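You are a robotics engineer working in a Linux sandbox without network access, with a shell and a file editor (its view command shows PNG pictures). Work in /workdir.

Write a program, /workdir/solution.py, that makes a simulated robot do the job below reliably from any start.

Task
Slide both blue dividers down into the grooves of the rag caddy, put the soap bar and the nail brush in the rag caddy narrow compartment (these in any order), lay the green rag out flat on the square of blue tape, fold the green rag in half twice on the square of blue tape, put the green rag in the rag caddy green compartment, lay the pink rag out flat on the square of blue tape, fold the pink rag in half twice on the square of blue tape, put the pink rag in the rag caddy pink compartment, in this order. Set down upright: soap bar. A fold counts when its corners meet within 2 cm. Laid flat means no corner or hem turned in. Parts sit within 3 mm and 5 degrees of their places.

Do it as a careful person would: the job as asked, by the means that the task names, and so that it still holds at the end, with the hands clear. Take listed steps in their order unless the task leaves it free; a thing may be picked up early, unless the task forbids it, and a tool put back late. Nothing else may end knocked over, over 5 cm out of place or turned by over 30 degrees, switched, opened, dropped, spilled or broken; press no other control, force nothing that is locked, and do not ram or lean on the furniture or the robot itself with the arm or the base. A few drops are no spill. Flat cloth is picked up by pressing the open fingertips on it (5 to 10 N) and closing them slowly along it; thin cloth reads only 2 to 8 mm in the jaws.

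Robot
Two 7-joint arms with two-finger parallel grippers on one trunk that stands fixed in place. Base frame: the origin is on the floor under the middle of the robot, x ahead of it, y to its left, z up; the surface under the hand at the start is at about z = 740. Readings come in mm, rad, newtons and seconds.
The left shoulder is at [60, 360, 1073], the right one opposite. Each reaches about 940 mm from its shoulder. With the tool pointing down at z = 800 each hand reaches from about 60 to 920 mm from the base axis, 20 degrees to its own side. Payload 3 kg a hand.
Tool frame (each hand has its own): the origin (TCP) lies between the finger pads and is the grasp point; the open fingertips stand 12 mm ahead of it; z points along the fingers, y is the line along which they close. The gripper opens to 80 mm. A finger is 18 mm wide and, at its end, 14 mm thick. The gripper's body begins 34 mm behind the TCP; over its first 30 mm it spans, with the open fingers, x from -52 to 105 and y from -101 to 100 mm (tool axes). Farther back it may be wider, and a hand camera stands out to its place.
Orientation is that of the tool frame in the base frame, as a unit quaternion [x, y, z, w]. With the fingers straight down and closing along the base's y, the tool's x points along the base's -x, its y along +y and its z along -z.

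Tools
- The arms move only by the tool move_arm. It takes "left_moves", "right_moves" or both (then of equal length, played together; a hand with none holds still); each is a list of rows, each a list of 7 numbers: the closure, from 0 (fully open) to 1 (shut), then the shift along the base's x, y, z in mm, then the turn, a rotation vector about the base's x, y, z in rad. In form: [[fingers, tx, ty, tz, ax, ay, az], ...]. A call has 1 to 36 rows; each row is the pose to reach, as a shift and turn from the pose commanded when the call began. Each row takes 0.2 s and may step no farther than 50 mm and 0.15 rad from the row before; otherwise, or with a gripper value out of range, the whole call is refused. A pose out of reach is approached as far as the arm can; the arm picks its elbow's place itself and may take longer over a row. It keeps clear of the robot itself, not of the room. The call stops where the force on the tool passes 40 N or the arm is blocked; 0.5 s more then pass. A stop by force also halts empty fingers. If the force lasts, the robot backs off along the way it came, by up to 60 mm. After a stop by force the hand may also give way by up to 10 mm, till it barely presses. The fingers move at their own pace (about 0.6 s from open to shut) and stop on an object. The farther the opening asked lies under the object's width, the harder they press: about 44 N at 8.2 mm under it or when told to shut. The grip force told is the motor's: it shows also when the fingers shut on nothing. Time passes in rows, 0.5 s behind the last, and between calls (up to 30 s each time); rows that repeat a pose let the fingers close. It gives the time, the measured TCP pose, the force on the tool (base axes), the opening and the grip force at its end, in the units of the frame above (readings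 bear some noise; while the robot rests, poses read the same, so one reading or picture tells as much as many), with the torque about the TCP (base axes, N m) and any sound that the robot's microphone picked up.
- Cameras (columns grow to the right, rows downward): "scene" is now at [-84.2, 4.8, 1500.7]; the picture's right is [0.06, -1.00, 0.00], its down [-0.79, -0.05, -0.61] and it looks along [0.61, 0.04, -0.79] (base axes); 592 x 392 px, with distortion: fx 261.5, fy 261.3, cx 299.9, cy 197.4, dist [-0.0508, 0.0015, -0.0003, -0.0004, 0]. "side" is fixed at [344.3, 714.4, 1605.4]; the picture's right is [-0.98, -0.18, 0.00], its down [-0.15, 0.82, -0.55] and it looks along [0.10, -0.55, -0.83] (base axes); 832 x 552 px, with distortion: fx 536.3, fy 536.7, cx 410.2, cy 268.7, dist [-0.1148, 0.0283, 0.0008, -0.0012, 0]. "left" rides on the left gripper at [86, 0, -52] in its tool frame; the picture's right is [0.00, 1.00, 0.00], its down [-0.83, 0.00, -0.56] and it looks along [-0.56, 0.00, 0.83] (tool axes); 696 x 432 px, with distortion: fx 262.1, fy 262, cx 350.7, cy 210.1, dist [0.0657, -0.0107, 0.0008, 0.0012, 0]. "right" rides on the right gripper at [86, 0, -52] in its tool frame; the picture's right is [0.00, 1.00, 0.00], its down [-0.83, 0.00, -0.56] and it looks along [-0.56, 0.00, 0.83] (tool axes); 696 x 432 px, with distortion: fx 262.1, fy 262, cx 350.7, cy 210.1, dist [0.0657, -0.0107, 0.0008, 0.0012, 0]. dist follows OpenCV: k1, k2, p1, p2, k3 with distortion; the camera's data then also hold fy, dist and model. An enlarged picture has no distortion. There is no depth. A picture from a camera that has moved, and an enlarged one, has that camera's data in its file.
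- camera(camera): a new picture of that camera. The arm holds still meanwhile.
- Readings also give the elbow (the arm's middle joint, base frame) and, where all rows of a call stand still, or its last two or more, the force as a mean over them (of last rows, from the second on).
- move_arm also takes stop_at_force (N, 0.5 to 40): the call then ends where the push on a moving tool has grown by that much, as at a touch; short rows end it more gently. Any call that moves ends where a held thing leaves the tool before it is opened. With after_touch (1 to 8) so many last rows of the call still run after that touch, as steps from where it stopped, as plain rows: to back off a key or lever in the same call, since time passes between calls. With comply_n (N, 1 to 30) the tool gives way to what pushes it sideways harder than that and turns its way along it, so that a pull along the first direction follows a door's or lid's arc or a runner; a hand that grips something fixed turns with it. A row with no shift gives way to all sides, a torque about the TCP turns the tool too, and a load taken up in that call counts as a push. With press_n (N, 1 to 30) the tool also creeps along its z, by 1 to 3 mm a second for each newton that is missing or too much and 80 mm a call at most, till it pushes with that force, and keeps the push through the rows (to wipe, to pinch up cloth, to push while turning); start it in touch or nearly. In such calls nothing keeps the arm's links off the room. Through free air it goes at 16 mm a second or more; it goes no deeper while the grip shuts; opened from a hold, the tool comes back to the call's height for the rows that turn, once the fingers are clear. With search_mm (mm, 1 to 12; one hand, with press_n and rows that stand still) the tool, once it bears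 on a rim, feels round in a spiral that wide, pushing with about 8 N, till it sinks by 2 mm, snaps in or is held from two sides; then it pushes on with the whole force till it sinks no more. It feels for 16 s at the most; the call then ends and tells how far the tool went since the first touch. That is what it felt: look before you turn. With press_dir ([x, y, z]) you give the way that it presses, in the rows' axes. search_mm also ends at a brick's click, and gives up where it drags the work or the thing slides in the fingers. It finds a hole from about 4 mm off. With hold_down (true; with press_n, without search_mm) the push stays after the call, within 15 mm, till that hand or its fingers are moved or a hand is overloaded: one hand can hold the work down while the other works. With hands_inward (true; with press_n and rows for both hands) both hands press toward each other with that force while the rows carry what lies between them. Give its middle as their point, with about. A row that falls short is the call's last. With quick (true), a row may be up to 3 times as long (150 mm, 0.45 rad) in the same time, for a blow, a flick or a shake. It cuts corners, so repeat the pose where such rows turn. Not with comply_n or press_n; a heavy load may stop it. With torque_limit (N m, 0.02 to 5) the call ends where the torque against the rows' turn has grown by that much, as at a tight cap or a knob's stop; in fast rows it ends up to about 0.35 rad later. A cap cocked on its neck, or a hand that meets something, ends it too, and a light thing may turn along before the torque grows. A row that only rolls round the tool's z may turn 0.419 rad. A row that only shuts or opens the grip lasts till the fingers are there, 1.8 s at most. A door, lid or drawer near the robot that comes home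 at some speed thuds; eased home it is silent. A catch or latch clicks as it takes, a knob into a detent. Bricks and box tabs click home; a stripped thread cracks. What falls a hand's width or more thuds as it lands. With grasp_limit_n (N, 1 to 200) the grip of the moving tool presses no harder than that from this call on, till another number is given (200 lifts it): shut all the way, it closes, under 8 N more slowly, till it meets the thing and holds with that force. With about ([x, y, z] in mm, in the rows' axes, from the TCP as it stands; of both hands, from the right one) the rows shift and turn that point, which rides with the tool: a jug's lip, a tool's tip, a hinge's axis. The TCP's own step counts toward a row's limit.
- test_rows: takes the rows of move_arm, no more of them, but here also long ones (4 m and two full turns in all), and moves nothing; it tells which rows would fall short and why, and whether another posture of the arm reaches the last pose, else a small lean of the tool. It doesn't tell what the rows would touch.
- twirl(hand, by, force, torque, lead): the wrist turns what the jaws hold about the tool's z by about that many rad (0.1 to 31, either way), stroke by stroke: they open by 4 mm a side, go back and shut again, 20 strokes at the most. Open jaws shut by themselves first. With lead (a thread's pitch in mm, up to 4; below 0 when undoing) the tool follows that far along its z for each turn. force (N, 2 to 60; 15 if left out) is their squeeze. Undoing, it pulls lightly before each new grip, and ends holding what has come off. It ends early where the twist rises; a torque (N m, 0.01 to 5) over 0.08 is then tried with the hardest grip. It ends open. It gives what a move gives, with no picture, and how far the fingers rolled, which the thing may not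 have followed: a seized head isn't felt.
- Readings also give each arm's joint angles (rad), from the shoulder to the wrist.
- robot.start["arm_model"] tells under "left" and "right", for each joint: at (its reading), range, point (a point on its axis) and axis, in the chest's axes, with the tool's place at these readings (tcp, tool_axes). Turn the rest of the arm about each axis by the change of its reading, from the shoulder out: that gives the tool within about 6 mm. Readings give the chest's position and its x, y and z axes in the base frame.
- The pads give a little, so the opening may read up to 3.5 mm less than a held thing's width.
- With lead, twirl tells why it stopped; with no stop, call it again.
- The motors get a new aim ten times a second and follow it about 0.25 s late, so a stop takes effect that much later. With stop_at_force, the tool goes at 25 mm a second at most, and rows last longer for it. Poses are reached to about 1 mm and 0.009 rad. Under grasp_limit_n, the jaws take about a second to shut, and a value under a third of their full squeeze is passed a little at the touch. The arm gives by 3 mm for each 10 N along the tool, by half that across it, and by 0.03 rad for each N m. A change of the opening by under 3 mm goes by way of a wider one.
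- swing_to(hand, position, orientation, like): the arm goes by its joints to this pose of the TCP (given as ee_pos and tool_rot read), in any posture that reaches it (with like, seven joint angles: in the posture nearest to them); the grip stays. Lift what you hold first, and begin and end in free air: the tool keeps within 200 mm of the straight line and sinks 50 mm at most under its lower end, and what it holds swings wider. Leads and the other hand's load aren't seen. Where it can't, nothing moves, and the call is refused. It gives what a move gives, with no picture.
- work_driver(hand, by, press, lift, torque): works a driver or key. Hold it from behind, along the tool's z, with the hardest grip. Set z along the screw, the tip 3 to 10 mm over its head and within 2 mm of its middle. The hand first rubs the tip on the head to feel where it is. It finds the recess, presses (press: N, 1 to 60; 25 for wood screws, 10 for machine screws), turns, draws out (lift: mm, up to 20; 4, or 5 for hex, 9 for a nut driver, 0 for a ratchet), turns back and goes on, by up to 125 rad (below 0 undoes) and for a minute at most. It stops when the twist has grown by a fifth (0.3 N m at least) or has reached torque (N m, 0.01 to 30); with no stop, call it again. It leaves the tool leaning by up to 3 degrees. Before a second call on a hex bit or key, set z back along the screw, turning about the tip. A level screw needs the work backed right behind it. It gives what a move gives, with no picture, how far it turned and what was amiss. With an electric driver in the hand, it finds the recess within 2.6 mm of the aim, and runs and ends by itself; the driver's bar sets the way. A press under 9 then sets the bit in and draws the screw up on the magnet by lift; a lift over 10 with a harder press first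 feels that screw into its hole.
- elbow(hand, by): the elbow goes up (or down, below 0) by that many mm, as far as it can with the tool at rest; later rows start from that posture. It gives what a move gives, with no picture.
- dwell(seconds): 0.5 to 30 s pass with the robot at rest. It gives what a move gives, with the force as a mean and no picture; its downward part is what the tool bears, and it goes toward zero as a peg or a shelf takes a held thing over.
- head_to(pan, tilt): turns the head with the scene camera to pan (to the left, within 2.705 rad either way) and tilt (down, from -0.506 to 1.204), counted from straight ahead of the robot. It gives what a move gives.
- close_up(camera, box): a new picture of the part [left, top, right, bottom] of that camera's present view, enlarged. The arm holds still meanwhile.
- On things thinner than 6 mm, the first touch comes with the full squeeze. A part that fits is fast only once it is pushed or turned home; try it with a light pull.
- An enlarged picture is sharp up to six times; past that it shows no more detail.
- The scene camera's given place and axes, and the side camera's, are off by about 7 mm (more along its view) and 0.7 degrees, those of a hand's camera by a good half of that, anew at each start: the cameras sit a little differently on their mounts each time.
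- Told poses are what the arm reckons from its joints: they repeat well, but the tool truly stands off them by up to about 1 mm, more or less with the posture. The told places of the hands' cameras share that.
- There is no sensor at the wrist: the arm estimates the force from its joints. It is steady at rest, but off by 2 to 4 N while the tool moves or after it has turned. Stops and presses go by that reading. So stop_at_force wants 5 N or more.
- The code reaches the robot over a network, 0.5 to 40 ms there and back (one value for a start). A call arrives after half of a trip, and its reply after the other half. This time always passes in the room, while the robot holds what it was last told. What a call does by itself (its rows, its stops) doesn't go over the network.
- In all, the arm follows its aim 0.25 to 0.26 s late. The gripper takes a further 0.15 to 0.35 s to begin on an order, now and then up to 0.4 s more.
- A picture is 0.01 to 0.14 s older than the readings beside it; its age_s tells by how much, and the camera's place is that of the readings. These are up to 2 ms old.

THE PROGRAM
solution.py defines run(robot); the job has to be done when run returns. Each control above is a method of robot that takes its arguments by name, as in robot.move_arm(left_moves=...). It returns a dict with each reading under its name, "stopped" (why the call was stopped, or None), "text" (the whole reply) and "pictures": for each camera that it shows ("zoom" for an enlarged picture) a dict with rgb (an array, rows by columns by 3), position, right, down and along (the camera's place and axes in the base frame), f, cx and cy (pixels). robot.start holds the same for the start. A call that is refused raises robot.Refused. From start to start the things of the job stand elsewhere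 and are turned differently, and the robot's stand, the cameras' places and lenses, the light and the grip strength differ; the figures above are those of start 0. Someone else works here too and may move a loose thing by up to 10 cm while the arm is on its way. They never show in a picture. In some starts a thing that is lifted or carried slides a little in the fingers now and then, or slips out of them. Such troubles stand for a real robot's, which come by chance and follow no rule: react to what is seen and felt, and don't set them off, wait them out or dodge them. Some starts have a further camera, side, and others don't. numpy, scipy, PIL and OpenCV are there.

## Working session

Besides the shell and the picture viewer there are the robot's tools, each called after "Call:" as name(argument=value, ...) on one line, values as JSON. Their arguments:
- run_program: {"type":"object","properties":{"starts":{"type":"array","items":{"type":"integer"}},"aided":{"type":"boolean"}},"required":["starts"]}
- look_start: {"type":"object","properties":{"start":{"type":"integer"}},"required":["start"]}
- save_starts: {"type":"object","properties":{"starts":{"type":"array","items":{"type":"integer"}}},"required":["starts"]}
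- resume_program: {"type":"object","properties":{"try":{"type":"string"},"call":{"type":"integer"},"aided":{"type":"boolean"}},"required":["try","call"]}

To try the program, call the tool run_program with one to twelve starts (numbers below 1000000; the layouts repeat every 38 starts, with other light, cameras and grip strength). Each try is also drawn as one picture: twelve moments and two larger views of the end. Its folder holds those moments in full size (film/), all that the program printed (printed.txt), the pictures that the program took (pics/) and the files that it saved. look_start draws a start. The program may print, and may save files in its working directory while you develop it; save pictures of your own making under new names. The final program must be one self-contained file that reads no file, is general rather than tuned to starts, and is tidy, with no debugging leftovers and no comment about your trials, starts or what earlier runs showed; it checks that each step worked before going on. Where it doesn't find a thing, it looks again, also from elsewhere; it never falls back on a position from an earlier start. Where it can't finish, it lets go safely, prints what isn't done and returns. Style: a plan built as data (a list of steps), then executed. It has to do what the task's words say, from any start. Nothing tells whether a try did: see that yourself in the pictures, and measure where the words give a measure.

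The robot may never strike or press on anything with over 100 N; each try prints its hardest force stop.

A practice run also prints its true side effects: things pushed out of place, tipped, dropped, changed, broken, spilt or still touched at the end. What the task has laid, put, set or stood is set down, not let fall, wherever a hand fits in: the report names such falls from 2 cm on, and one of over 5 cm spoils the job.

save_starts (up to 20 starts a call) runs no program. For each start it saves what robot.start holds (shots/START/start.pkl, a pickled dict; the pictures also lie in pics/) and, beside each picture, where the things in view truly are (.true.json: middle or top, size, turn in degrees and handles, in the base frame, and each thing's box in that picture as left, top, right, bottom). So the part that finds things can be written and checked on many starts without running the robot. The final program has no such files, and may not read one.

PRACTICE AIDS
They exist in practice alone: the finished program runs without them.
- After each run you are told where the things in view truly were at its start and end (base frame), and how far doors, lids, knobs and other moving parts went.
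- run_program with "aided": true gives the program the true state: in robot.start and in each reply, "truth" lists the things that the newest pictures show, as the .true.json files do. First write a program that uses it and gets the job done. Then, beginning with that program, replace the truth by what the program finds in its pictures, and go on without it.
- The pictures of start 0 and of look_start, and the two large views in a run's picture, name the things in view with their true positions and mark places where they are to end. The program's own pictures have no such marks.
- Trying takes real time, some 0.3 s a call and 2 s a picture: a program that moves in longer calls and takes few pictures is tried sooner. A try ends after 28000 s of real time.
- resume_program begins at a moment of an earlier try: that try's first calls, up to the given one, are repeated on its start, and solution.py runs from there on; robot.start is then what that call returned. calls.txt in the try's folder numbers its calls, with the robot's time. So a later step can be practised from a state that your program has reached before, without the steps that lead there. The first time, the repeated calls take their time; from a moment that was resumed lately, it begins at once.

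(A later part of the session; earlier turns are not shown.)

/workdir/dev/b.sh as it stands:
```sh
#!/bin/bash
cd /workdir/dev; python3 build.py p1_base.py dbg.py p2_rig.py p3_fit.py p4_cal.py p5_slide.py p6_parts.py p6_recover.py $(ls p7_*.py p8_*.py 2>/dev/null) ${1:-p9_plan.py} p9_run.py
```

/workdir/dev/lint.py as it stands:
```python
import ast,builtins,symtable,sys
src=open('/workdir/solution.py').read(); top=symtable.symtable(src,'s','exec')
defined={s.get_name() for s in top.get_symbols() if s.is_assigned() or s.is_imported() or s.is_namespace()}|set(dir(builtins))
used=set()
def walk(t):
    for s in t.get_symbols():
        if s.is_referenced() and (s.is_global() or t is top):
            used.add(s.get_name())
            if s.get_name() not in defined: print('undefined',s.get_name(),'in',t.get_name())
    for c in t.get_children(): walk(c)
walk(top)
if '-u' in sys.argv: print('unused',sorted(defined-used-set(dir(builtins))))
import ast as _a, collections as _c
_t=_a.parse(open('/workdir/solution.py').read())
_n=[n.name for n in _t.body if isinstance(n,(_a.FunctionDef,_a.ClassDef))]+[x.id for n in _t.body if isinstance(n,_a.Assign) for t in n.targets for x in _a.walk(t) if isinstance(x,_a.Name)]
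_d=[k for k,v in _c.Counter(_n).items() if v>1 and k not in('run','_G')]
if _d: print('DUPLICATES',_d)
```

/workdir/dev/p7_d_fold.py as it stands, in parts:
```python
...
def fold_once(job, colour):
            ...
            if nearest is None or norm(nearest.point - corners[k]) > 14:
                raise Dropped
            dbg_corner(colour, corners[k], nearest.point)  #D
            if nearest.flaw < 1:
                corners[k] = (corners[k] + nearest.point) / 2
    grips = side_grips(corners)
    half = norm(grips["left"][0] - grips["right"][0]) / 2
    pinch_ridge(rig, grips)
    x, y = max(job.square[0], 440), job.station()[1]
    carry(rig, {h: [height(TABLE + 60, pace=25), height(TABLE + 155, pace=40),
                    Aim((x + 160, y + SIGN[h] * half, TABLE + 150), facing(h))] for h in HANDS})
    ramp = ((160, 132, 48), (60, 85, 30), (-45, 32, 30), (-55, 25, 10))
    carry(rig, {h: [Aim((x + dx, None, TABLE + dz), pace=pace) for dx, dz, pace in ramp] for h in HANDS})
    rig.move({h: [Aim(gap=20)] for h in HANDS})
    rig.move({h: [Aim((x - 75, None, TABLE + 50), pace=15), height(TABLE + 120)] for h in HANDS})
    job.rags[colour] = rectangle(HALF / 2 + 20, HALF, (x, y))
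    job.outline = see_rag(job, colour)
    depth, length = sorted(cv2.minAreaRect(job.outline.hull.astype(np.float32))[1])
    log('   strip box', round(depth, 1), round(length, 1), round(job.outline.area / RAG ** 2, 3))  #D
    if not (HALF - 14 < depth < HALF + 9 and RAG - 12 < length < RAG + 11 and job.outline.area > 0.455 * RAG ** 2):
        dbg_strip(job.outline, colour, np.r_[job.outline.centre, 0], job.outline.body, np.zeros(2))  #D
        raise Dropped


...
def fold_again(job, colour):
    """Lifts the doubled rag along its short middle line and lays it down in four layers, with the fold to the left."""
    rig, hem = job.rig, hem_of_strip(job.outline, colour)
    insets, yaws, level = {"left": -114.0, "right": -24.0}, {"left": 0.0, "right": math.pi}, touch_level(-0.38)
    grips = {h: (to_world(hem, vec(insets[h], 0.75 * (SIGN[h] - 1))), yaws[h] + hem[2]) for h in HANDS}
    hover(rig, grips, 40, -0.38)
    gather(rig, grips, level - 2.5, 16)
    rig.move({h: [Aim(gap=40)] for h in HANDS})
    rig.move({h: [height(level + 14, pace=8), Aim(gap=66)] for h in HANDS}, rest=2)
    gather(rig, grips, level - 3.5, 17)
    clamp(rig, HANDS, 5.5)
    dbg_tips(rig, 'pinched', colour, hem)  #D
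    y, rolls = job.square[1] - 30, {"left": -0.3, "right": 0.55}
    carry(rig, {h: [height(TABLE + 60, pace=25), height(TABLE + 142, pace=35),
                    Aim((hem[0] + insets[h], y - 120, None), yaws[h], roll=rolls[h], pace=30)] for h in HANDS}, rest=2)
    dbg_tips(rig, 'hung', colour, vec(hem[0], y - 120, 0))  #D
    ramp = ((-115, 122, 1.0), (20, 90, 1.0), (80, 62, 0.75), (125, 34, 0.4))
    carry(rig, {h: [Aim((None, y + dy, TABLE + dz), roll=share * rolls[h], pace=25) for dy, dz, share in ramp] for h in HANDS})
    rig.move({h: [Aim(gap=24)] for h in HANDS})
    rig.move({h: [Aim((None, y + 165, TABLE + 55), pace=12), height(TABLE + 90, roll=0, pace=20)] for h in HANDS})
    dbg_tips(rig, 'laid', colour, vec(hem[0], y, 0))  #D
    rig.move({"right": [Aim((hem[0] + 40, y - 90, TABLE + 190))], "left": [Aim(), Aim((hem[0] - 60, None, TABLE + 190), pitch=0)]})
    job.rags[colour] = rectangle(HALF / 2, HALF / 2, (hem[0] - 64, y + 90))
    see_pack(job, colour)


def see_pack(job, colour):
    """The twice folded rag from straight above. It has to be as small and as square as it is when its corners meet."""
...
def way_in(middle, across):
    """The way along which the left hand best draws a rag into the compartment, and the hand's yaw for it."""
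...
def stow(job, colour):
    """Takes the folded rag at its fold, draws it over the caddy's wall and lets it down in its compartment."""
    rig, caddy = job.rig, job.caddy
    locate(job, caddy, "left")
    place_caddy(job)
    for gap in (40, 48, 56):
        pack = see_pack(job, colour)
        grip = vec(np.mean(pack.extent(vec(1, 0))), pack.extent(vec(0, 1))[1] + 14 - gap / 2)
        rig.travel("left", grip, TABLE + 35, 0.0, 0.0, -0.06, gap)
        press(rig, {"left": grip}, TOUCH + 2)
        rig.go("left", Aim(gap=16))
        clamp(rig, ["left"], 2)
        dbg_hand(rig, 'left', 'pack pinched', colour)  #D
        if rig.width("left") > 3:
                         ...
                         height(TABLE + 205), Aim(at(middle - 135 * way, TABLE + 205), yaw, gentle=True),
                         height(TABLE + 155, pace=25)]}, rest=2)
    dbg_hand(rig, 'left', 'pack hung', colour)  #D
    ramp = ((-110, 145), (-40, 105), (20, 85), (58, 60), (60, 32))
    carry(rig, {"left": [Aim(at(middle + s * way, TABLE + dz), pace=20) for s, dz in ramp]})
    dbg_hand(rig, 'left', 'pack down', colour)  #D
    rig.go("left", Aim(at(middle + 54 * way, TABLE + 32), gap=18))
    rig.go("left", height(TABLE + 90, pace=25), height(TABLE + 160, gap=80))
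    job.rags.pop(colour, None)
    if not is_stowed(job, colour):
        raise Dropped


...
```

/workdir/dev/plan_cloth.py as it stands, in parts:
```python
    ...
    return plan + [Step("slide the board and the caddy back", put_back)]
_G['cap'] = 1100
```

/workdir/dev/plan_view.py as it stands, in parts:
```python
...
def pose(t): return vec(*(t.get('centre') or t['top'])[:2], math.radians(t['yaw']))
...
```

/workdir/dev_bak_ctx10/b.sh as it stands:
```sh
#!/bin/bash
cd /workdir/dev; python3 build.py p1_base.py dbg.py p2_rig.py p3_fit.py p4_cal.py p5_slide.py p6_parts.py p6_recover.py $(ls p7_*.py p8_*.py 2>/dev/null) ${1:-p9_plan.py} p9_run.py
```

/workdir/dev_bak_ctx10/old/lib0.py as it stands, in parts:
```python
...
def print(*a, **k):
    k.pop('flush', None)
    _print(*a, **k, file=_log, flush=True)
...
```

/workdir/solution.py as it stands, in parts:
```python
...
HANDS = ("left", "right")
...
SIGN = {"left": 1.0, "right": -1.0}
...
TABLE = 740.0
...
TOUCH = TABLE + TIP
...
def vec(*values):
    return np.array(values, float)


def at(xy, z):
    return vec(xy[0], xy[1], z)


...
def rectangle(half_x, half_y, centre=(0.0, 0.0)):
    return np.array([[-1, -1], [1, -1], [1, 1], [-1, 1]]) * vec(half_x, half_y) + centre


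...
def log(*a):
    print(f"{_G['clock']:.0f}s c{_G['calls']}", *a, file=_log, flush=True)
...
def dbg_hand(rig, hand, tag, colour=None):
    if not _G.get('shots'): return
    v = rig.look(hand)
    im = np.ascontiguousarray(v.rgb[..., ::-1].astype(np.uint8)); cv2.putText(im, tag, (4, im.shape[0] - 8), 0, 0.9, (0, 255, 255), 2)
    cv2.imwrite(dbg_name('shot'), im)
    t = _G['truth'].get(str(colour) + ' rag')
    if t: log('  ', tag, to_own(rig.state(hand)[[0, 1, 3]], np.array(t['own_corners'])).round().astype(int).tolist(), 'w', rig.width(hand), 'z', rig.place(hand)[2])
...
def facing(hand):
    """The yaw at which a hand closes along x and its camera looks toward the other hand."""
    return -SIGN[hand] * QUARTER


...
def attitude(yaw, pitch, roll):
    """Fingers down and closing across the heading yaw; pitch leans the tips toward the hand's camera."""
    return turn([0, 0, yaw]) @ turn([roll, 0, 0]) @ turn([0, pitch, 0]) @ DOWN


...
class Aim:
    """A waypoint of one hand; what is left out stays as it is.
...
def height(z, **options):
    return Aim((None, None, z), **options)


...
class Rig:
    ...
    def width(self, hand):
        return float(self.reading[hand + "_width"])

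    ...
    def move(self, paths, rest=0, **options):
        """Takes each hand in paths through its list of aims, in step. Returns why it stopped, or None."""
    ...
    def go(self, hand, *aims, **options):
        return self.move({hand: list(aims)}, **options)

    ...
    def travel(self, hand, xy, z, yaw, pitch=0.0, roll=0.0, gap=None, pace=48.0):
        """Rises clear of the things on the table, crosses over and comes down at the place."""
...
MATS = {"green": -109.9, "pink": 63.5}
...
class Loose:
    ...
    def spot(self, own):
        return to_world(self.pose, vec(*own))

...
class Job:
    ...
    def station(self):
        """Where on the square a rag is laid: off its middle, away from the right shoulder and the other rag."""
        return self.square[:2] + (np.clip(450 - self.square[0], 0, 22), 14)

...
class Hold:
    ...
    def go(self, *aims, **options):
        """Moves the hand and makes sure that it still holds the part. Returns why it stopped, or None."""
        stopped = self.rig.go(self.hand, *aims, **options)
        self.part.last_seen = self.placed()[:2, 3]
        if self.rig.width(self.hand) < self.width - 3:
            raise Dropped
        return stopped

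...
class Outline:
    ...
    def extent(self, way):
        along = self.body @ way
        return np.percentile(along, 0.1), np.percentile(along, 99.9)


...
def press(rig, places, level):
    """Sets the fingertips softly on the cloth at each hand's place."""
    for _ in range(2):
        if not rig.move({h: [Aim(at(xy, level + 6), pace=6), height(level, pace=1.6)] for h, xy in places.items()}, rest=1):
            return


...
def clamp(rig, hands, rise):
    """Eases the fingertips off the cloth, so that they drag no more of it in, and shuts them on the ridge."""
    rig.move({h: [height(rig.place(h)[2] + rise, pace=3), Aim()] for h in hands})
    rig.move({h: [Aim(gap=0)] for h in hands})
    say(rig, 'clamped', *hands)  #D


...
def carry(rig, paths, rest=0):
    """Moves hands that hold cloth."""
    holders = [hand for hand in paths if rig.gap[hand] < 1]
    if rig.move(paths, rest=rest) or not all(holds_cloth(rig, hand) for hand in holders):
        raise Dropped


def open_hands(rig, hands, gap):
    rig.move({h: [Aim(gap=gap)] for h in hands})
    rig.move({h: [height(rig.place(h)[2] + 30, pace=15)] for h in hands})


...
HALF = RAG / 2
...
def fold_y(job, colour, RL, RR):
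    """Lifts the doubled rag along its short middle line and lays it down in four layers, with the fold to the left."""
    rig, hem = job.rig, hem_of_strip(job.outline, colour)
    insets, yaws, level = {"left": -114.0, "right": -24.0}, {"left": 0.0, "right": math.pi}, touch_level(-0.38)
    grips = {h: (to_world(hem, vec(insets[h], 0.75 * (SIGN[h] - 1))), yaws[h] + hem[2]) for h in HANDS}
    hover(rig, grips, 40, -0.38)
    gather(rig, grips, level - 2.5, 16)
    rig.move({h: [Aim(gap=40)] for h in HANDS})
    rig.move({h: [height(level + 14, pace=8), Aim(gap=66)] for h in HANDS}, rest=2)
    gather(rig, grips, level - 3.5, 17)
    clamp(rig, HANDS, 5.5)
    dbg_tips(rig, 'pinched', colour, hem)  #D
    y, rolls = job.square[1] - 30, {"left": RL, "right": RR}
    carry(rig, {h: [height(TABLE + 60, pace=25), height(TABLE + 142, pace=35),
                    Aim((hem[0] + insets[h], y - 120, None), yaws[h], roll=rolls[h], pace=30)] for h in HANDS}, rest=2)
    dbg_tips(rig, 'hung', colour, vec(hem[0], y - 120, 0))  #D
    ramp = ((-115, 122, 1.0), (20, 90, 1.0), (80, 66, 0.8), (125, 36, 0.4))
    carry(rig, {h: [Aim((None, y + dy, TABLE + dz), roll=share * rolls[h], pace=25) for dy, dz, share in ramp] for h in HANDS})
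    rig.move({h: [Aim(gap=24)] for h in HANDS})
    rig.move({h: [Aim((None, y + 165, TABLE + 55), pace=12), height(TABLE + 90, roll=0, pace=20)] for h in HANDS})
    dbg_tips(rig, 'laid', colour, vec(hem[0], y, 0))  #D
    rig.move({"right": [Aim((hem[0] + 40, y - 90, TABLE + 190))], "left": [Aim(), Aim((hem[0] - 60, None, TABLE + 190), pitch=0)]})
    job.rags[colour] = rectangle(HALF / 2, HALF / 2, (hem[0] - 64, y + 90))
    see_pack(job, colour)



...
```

```bash
cd /workdir/dev; cat plan_x.py | sed -n 1,73p; grep -h -E "STOWED|FOLD2" ../runs/112_*/log.txt | cut -c1-170 | head -70
```

```text
# ---------------------------------------------------------------- the plan

# If a step fails, the work is taken up again back steps before it, till the step has had its tries.
Step = collections.namedtuple("Step", "title action arguments back tries", defaults=((), 0, 2))


def take_stock(job):
    survey(job, job.caddy, job.board)
    for colour in MATS:
        sight_rag(job, colour)


def make_plan(job):
    plan = [
        Step("find the square of tape", find_square),
        Step("find the caddy, the board and the rags", take_stock),
        Step("slide the caddy clear of the square", place_caddy),
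        Step("measure the caddy", learn_caddy),
    ]
    return plan + [Step("lay", lay_flat, ("green",)), Step("fold", fold_once, ("green",), 1, 6), Step("fold again", fold_again, ("green",), 2, 6), Step("exp", exp, ("green",), 3, 4)]


def fold_loose(job, colour):
    _G['loose'] = 1
    fold_again(job, colour)


def corners_now(tag):
    t = _G['truth']['green rag']; c = np.array(t['own_corners'])
    log('XP', tag, 'spread', np.linalg.norm(c[:, None] - c[None], axis=2).max().round(1), (c - (*t['centre'][:2], TABLE)).round(1).tolist(), 'top', t['top_z'] - TABLE)


def side_shot(rig, tag):
    v = rig.zoom('scene', box_corners(vec(70, 110, 80), rig.place('left') - (0, 0, 60)))
    im = np.ascontiguousarray(v.rgb[..., ::-1].astype(np.uint8)); cv2.putText(im, tag, (4, im.shape[0] - 8), 0, 0.9, (0, 255, 255), 2)
    cv2.imwrite(dbg_name('side'), im)


def exp(job, _):
    rig, colour = job.rig, 'green'
    _G['shots'] = 1
    first = int(abs(job.caddy.pose[2]) * 1000 + job.square[0]) % 4
    for k in range(40):
        pack = see_pack(job, colour); corners_now('rest')
        v = (first + k) % 4
        gap, clear, push, close, still = [(40, 14, 2, 16, 0), (54, 14, 1.5, 18, 0), (50, 12, 1.5, 17, 1), (68, 14, 1.5, 20, 0)][v]
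        grip = vec(np.mean(pack.extent(vec(1, 0))) + 6, pack.extent(vec(0, 1))[1] + clear - gap / 2)
        rig.travel("left", grip, TABLE + 35, 0.0, 0.0, -0.06, gap)
        press(rig, {"left": grip}, TOUCH + push); say(rig, 'pressed', 'left')
        if still:
            grip = grip - (0, (gap - close) / 2)
            rig.go("left", Aim((*grip, None), gap=close, rows=8), rest=2)
        else:
            rig.go("left", Aim(gap=close))
        clamp(rig, ["left"], 2); w = rig.width('left'); dbg_hand(rig, 'left', f'v{v} w{w}'); corners_now(f'pinched v{v} w {w}')
        if w < 3:
            open_hands(rig, ['left'], gap); continue
        x, y = job.square[0] + 10, job.square[1] + 50
        try:
            carry(rig, {"left": [Aim((None, grip[1] - 30, TABLE + 80), roll=0, pace=25), Aim((None, grip[1] - 60, TABLE + 165), pace=30),
                                 height(TABLE + 205), Aim((x + 40, y - 60, TABLE + 205), -1.0, gentle=True), Aim((x, y - 135, TABLE + 205), 0, gentle=True), height(TABLE + 155, pace=25)]}, rest=2)
            w = rig.width('left'); side_shot(rig, f'v{v} hung w{w}'); corners_now(f'hung v{v} w {w}')
            ramp = ((-110, 139), (-40, 99), (20, 79), (58, 54), (60, 26))
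            carry(rig, {"left": [Aim((x, y + s, TABLE + dz), pace=20) for s, dz in ramp]})
        except Dropped:
            log('XP slipped', v); raise
        rig.go("left", Aim((x, y + 54, TABLE + 26), gap=18))
        rig.go("left", height(TABLE + 90, pace=25), height(TABLE + 160, gap=80))
        job.rags[colour] = rectangle(HALF / 2, HALF / 2, (x, y))
_G["cap"] = 640; _G["loose"] = 1
stow = exp
503s c251 FOLD2 green spread 35.8 [[0, 35, 1], [-19, 14, 1], [-21, 6, 1], [-3, 10, 3]] top 768.0 open 0.26
512s c258 FOLD2 green spread 35.8 [[0, 35, 1], [-19, 14, 1], [-21, 6, 1], [-3, 10, 3]] top 768.0 open 0.26
535s c270 FOLD2 green spread 34.2 [[0, 30, 1], [-19, 10, 1], [-21, 3, 1], [-2, 11, 3]] top 766.0 open 0.26
563s c282 STOWED green spread 40.6 [[-35, -56, 7], [-55, -43, 7], [-43, -48, 8], [-41, -24, 31]] top 773.0 open 0.27
860s c445 FOLD2 pink spread 23.8 [[-19, 16, 1], [-13, 2, 1], [-30, 7, 2], [-16, 10, 21]] top 769.0 open 0.27
870s c452 FOLD2 pink spread 23.8 [[-19, 16, 1], [-13, 2, 1], [-30, 7, 2], [-16, 10, 21]] top 769.0 open 0.27
898s c464 STOWED pink spread 27.0 [[-41, -72, 7], [-49, -59, 9], [-53, -61, 11], [-46, -56, 28]] top 771.0 open 0.27
324s c182 FOLD2 green spread 29.3 [[1, 14, 1], [-6, 6, 2], [-24, -1, 4], [-15, 5, 4]] top 764.0 open 0.27
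335s c189 FOLD2 green spread 29.3 [[1, 14, 1], [-6, 6, 2], [-24, -1, 4], [-15, 5, 4]] top 764.0 open 0.27
357s c201 STOWED green spread 30.9 [[35, 81, 8], [48, 70, 8], [36, 72, 10], [56, 59, 13]] top 780.0 open 0.27
646s c348 FOLD2 pink spread 20.2 [[-5, 20, 1], [-8, 10, 3], [-13, 3, 4], [-5, 1, 8]] top 764.0 open 0.27
658s c356 FOLD2 pink spread 20.2 [[-5, 21, 1], [-8, 11, 3], [-13, 4, 4], [-5, 2, 8]] top 764.0 open 0.27
681s c368 STOWED pink spread 10.8 [[43, 61, 7], [46, 62, 8], [48, 57, 12], [50, 65, 14]] top 765.0 open 0.26
420s c213 FOLD2 green spread 16.6 [[-9, 15, 1], [-20, 3, 2], [-13, -1, 3], [-8, 5, 4]] top 764.0 open 0.26
430s c220 FOLD2 green spread 16.6 [[-9, 14, 1], [-20, 2, 2], [-13, -2, 3], [-8, 4, 4]] top 764.0 open 0.26
785s c409 FOLD2 green spread 15.4 [[-4, 14, 1], [-7, 8, 3], [-9, 0, 5], [-4, 1, 7]] top 758.0 open 0.26
795s c416 FOLD2 green spread 15.4 [[-4, 14, 1], [-7, 8, 3], [-9, 0, 5], [-4, 1, 7]] top 758.0 open 0.26
823s c428 STOWED green spread 8.2 [[51, 61, 7], [54, 60, 8], [57, 58, 11], [58, 65, 11]] top 766.0 open 0.25
300s c170 FOLD2 green spread 24.4 [[-11, 19, 1], [-19, 10, 2], [-9, 7, 3], [-3, 22, 16]] top 766.0 open 0.28
308s c177 FOLD2 green spread 24.4 [[-11, 18, 1], [-19, 9, 2], [-9, 6, 3], [-3, 21, 16]] top 766.0 open 0.28
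767s c430 FOLD2 green spread 20.1 [[-9, 5, 1], [-13, 1, 2], [0, 13, 3], [-15, 0, 6]] top 762.0 open 0.28
776s c437 FOLD2 green spread 20.1 [[-8, 5, 1], [-12, 1, 2], [1, 13, 3], [-14, 0, 6]] top 762.0 open 0.28
805s c449 STOWED green spread 30.5 [[-55, -67, 7], [-57, -65, 8], [-36, -76, 8], [-60, -58, 15]] top 768.0 open 0.28
393s c206 FOLD2 green spread 14.7 [[-14, 13, 1], [-20, 6, 2], [-18, -1, 3], [-9, 1, 3]] top 773.0 open 0.26
403s c213 FOLD2 green spread 14.7 [[-14, 13, 1], [-20, 6, 2], [-18, -1, 3], [-9, 1, 3]] top 773.0 open 0.26
426s c225 STOWED green spread 15.0 [[50, 67, 7], [48, 56, 8], [45, 59, 8], [53, 53, 9]] top 772.0 open 0.27
766s c406 FOLD2 pink spread 12.8 [[-7, 10, 1], [-14, 6, 4], [-10, 1, 6], [-6, 2, 11]] top 768.0 open 0.26
776s c413 FOLD2 pink spread 12.8 [[-7, 10, 1], [-14, 6, 4], [-10, 1, 6], [-6, 2, 11]] top 768.0 open 0.26
800s c425 STOWED pink spread 24.9 [[46, 66, 7], [48, 53, 10], [53, 46, 14], [54, 45, 17]] top 784.0 open 0.25
452s c241 FOLD2 green spread 54.9 [[-48, 36, 1], [-65, 20, 1], [-11, 10, 2], [-23, -2, 3]] top 776.0 open 0.3
434s c230 FOLD2 green spread 14.2 [[-10, 13, 1], [-16, 6, 1], [-8, 2, 4], [-7, 0, 6]] top 762.0 open 0.27
443s c237 FOLD2 green spread 14.2 [[-10, 13, 1], [-16, 6, 1], [-8, 2, 4], [-7, 0, 6]] top 762.0 open 0.27
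469s c249 STOWED green spread 15.7 [[-41, -77, 7], [-49, -67, 7], [-48, -70, 13], [-52, -68, 14]] top 763.0 open 0.27
964s c492 FOLD2 pink spread 22.4 [[-9, 17, 1], [-19, 12, 1], [3, 16, 3], [-12, 5, 5]] top 769.0 open 0.27
973s c499 FOLD2 pink spread 22.4 [[-9, 17, 1], [-19, 12, 1], [3, 16, 3], [-12, 5, 5]] top 769.0 open 0.27
989s c511 FOLD2 pink spread 24.2 [[-10, 6, 1], [-20, 2, 1], [2, 12, 3], [-15, 0, 5]] top 770.0 open 0.28
1016s c523 STOWED pink spread 27.4 [[-57, -54, 7], [-46, -76, 9], [-45, -70, 11], [-59, -53, 14]] top 776.0 open 0.28
337s c192 FOLD2 green spread 34.0 [[-27, 26, 1], [-51, 8, 1], [-36, -4, 1], [-17, 8, 2]] top 766.0 open 0.29
803s c449 FOLD2 green spread 23.2 [[-10, 11, 2], [-10, 18, 2], [-25, 6, 3], [-23, -1, 5]] top 765.0 open 0.27
815s c457 FOLD2 green spread 23.2 [[-11, 11, 2], [-11, 18, 2], [-26, 6, 3], [-24, -1, 5]] top 765.0 open 0.27
844s c469 STOWED green spread 159.6 [[-42, -72, 7], [-60, -23, 12], [-90, -4, 52], [-109, 64, 58]] top 798.0 open 0.31
344s c183 FOLD2 green spread 30.5 [[-15, 6, 1], [0, 15, 1], [-8, 26, 1], [-20, -2, 3]] top 767.0 open 0.28
352s c190 FOLD2 green spread 30.5 [[-15, 6, 1], [0, 15, 1], [-8, 26, 1], [-20, -2, 3]] top 767.0 open 0.28
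368s c202 FOLD2 green spread 26.2 [[-16, 2, 1], [-8, 21, 1], [1, 16, 2], [-18, -2, 4]] top 767.0 open 0.28
603s c332 FOLD2 green spread 34.1 [[-18, 10, 1], [-38, -4, 1], [-52, 8, 1], [-40, 25, 2]] top 778.0 open 0.28
611s c339 FOLD2 green spread 34.1 [[-18, 11, 1], [-38, -3, 1], [-52, 9, 1], [-40, 26, 2]] top 778.0 open 0.28
627s c351 FOLD2 green spread 33.5 [[-12, 4, 1], [-32, -3, 1], [-45, 10, 1], [-34, 27, 2]] top 780.0 open 0.29
652s c363 STOWED green spread 35.0 [[66, 62, 7], [54, 40, 7], [70, 42, 8], [38, 54, 9]] top 787.0 open 0.28
1036s c544 FOLD2 pink spread 10.5 [[-15, 5, 1], [-19, 2, 2], [-23, 2, 3], [-22, -1, 6]] top 766.0 open 0.26
1044s c551 FOLD2 pink spread 10.5 [[-15, 5, 1], [-19, 2, 2], [-23, 2, 3], [-22, -1, 6]] top 766.0 open 0.26
1068s c563 STOWED pink spread 30.5 [[59, 63, 7], [62, 32, 9], [59, 59, 10], [53, 43, 12]] top 774.0 open 0.27
319s c182 FOLD2 green spread 37.1 [[2, 23, 1], [-18, 0, 2], [-27, 0, 3], [-25, 2, 7]] top 772.0 open 0.28
912s c523 FOLD2 green spread 31.4 [[-20, 4, 2], [-27, -3, 3], [-8, 22, 4], [-15, 4, 8]] top 769.0 open 0.25
920s c530 FOLD2 green spread 31.4 [[-20, 4, 2], [-27, -3, 3], [-8, 22, 4], [-15, 4, 8]] top 769.0 open 0.25
331s c181 FOLD2 green spread 17.0 [[-10, 8, 3], [-24, 5, 3], [-19, -1, 4], [-11, 5, 14]] top 775.0 open 0.26
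340s c188 FOLD2 green spread 17.0 [[-9, 8, 3], [-23, 5, 3], [-18, -1, 4], [-10, 5, 14]] top 775.0 open 0.26
368s c200 STOWED green spread 21.7 [[40, 63, 8], [32, 81, 9], [43, 63, 11], [42, 69, 21]] top 775.0 open 0.26
821s c517 FOLD2 green spread 22.9 [[-22, 8, 1], [-5, 12, 1], [-14, 21, 1], [-20, -1, 3]] top 774.0 open 0.28
830s c524 FOLD2 green spread 22.9 [[-22, 8, 1], [-5, 12, 1], [-14, 21, 1], [-20, -1, 3]] top 774.0 open 0.28
858s c536 STOWED green spread 168.0 [[107, -88, 6], [56, 72, 7], [54, 61, 7], [120, -1, 33]] top 798.0 open 0.35
334s c180 FOLD2 green spread 22.0 [[-28, 15, 1], [-23, -2, 1], [-37, 9, 2], [-17, 0, 4]] top 763.0 open 0.28
342s c187 FOLD2 green spread 22.0 [[-28, 15, 1], [-23, -2, 1], [-37, 9, 2], [-17, 0, 4]] top 763.0 open 0.28
360s c199 FOLD2 green spread 22.0 [[-25, 16, 1], [-20, -1, 1], [-35, 10, 2], [-15, 1, 4]] top 761.0 open 0.28
382s c211 FOLD2 green spread 21.4 [[-13, 18, 1], [-21, 11, 1], [-4, 7, 1], [0, 8, 4]] top 758.0 open 0.28
408s c223 STOWED green spread 22.4 [[-25, -62, 7], [-29, -53, 8], [-30, -72, 8], [-23, -74, 12]] top 784.0 open 0.25
656s c353 FOLD2 pink spread 33.2 [[-10, 9, 1], [3, 19, 2], [-15, 2, 3], [-23, 0, 10]] top 761.0 open 0.28
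665s c360 FOLD2 pink spread 33.2 [[-10, 9, 1], [3, 19, 2], [-15, 2, 3], [-23, 0, 10]] top 761.0 open 0.28
682s c372 FOLD2 pink spread 33.0 [[-9, 8, 1], [3, 20, 2], [-13, 1, 3], [-22, 0, 10]] top 762.0 open 0.28
710s c384 STOWED pink spread 34.5 [[-51, -55, 7], [-43, -62, 8], [-26, -79, 9], [-45, -52, 14]] top 771.0 open 0.28
```

```bash
cd /workdir/dev; cp p7_d_fold.py old/p7_d_fold_v3.py; python3 - <<'E'
s=open('p7_d_fold.py').read()
a=s.index("    x, y = max(job.square[0], 440), job.station()[1]\n"); b=s.index("    job.rags[colour] = rectangle(HALF / 2 + 20")
s=s[:a]+'''    x, y = max(job.square[0], 440), job.station()[1]
    carry(rig, {h: [height(TABLE + 60, pace=25), height(TABLE + 155, pace=40),
                    Aim((x + 160, y + SIGN[h] * half, TABLE + 150), facing(h), roll=0.75 * SIGN[h])] for h in HANDS})
    ramp = ((160, 132, 0.75, 48), (60, 88, 0.75, 30), (-30, 56, 0.675, 30), (-62, 34, 0.42, 12))
    carry(rig, {h: [Aim((x + dx, None, TABLE + dz), roll=roll * SIGN[h], pace=pace) for dx, dz, roll, pace in ramp]
                for h in HANDS})
    rig.move({h: [Aim(gap=20)] for h in HANDS})
    rig.move({h: [Aim((x - 90, None, TABLE + 58), pace=15), height(TABLE + 120, roll=0)] for h in HANDS})
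'''+s[b:]
s=s.replace('{"left": -0.3, "right": 0.55}','{"left": -0.7, "right": 0.9}').replace("(80, 62, 0.75), (125, 34, 0.4)","(80, 66, 0.8), (125, 36, 0.4)")
a=s.index("    for gap in (40, 48, 56):"); b=s.index("    job.rags.pop(colour, None)\n    if not is_stowed")
s=s[:a]+'''    for push in (1.5, 0.5, -0.5):
        pack = see_pack(job, colour)
        grip = vec(np.mean(pack.extent(vec(1, 0))) + 6, pack.extent(vec(0, 1))[1] - 20)
        rig.travel("left", grip, TABLE + 35, 0.0, 0.0, -0.06, 68)
        press(rig, {"left": grip}, TOUCH + push)
        rig.go("left", Aim(gap=20))
        clamp(rig, ["left"], 2)
        dbg_hand(rig, 'left', 'pack pinched', colour)  #D
        if rig.width("left") > 3:
            break
        open_hands(rig, ["left"], 68)
    middle = caddy.spot((0, MATS[colour]))
    way, yaw = way_in(middle, caddy.pose[2])
    R = 1.0 * ((colour == 'green') == (int(job.square[0]) % 2 == 0)); log('STOWROLL', R)
    carry(rig, {"left": [Aim((None, grip[1] - 30, TABLE + 80), roll=0, pace=25), Aim((None, grip[1] - 60, TABLE + 165), pace=30),
                         height(TABLE + 205), Aim(at(middle - 135 * way, TABLE + 205), yaw, gentle=True),
                         height(TABLE + 160, roll=-0.6 * R, pace=25)]}, rest=2)
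    dbg_hand(rig, 'left', 'pack hung', colour)  #D
    ramp = ((-120, 148, -0.6), (-54, 105, -0.6), (6, 85, -0.45), (42, 60, -0.2), (46, 32, 0.0))
    carry(rig, {"left": [Aim(at(middle + s * way, TABLE + dz), roll=roll * R, pace=20) for s, dz, roll in ramp]})
    dbg_hand(rig, 'left', 'pack down', colour)  #D
    rig.go("left", Aim(at(middle + 44 * way, TABLE + 32), gap=22))
    rig.go("left", height(TABLE + 90, pace=25), height(TABLE + 160, gap=80))
'''+s[b:]
open('p7_d_fold.py','w').write(s)
E
sed -i "s/_G\['cap'\] = 1100/_G['cap'] = 880; _G['loose'] = 1; _G['shots'] = 1/" plan_cloth.py
./b.sh plan_cloth.py; python3 lint.py; cd ..; python3 - <<'E'
import os; os.chdir('/tmp')
import importlib.util,numpy as np
sp=importlib.util.spec_from_file_location('s','/workdir/solution.py'); s=importlib.util.module_from_spec(sp); sp.loader.exec_module(s)
print({h:np.sign(s.attitude(s.facing(h),0,0.3)[0,2]) for h in s.HANDS}, s.SIGN, s.attitude(0,0,-0.6)[:,2])
E
```

```text
2891 lines
{'left': np.float64(1.0), 'right': np.float64(-1.0)} {'left': 1.0, 'right': -1.0} [ 0.  -0.6 -0.8]
```

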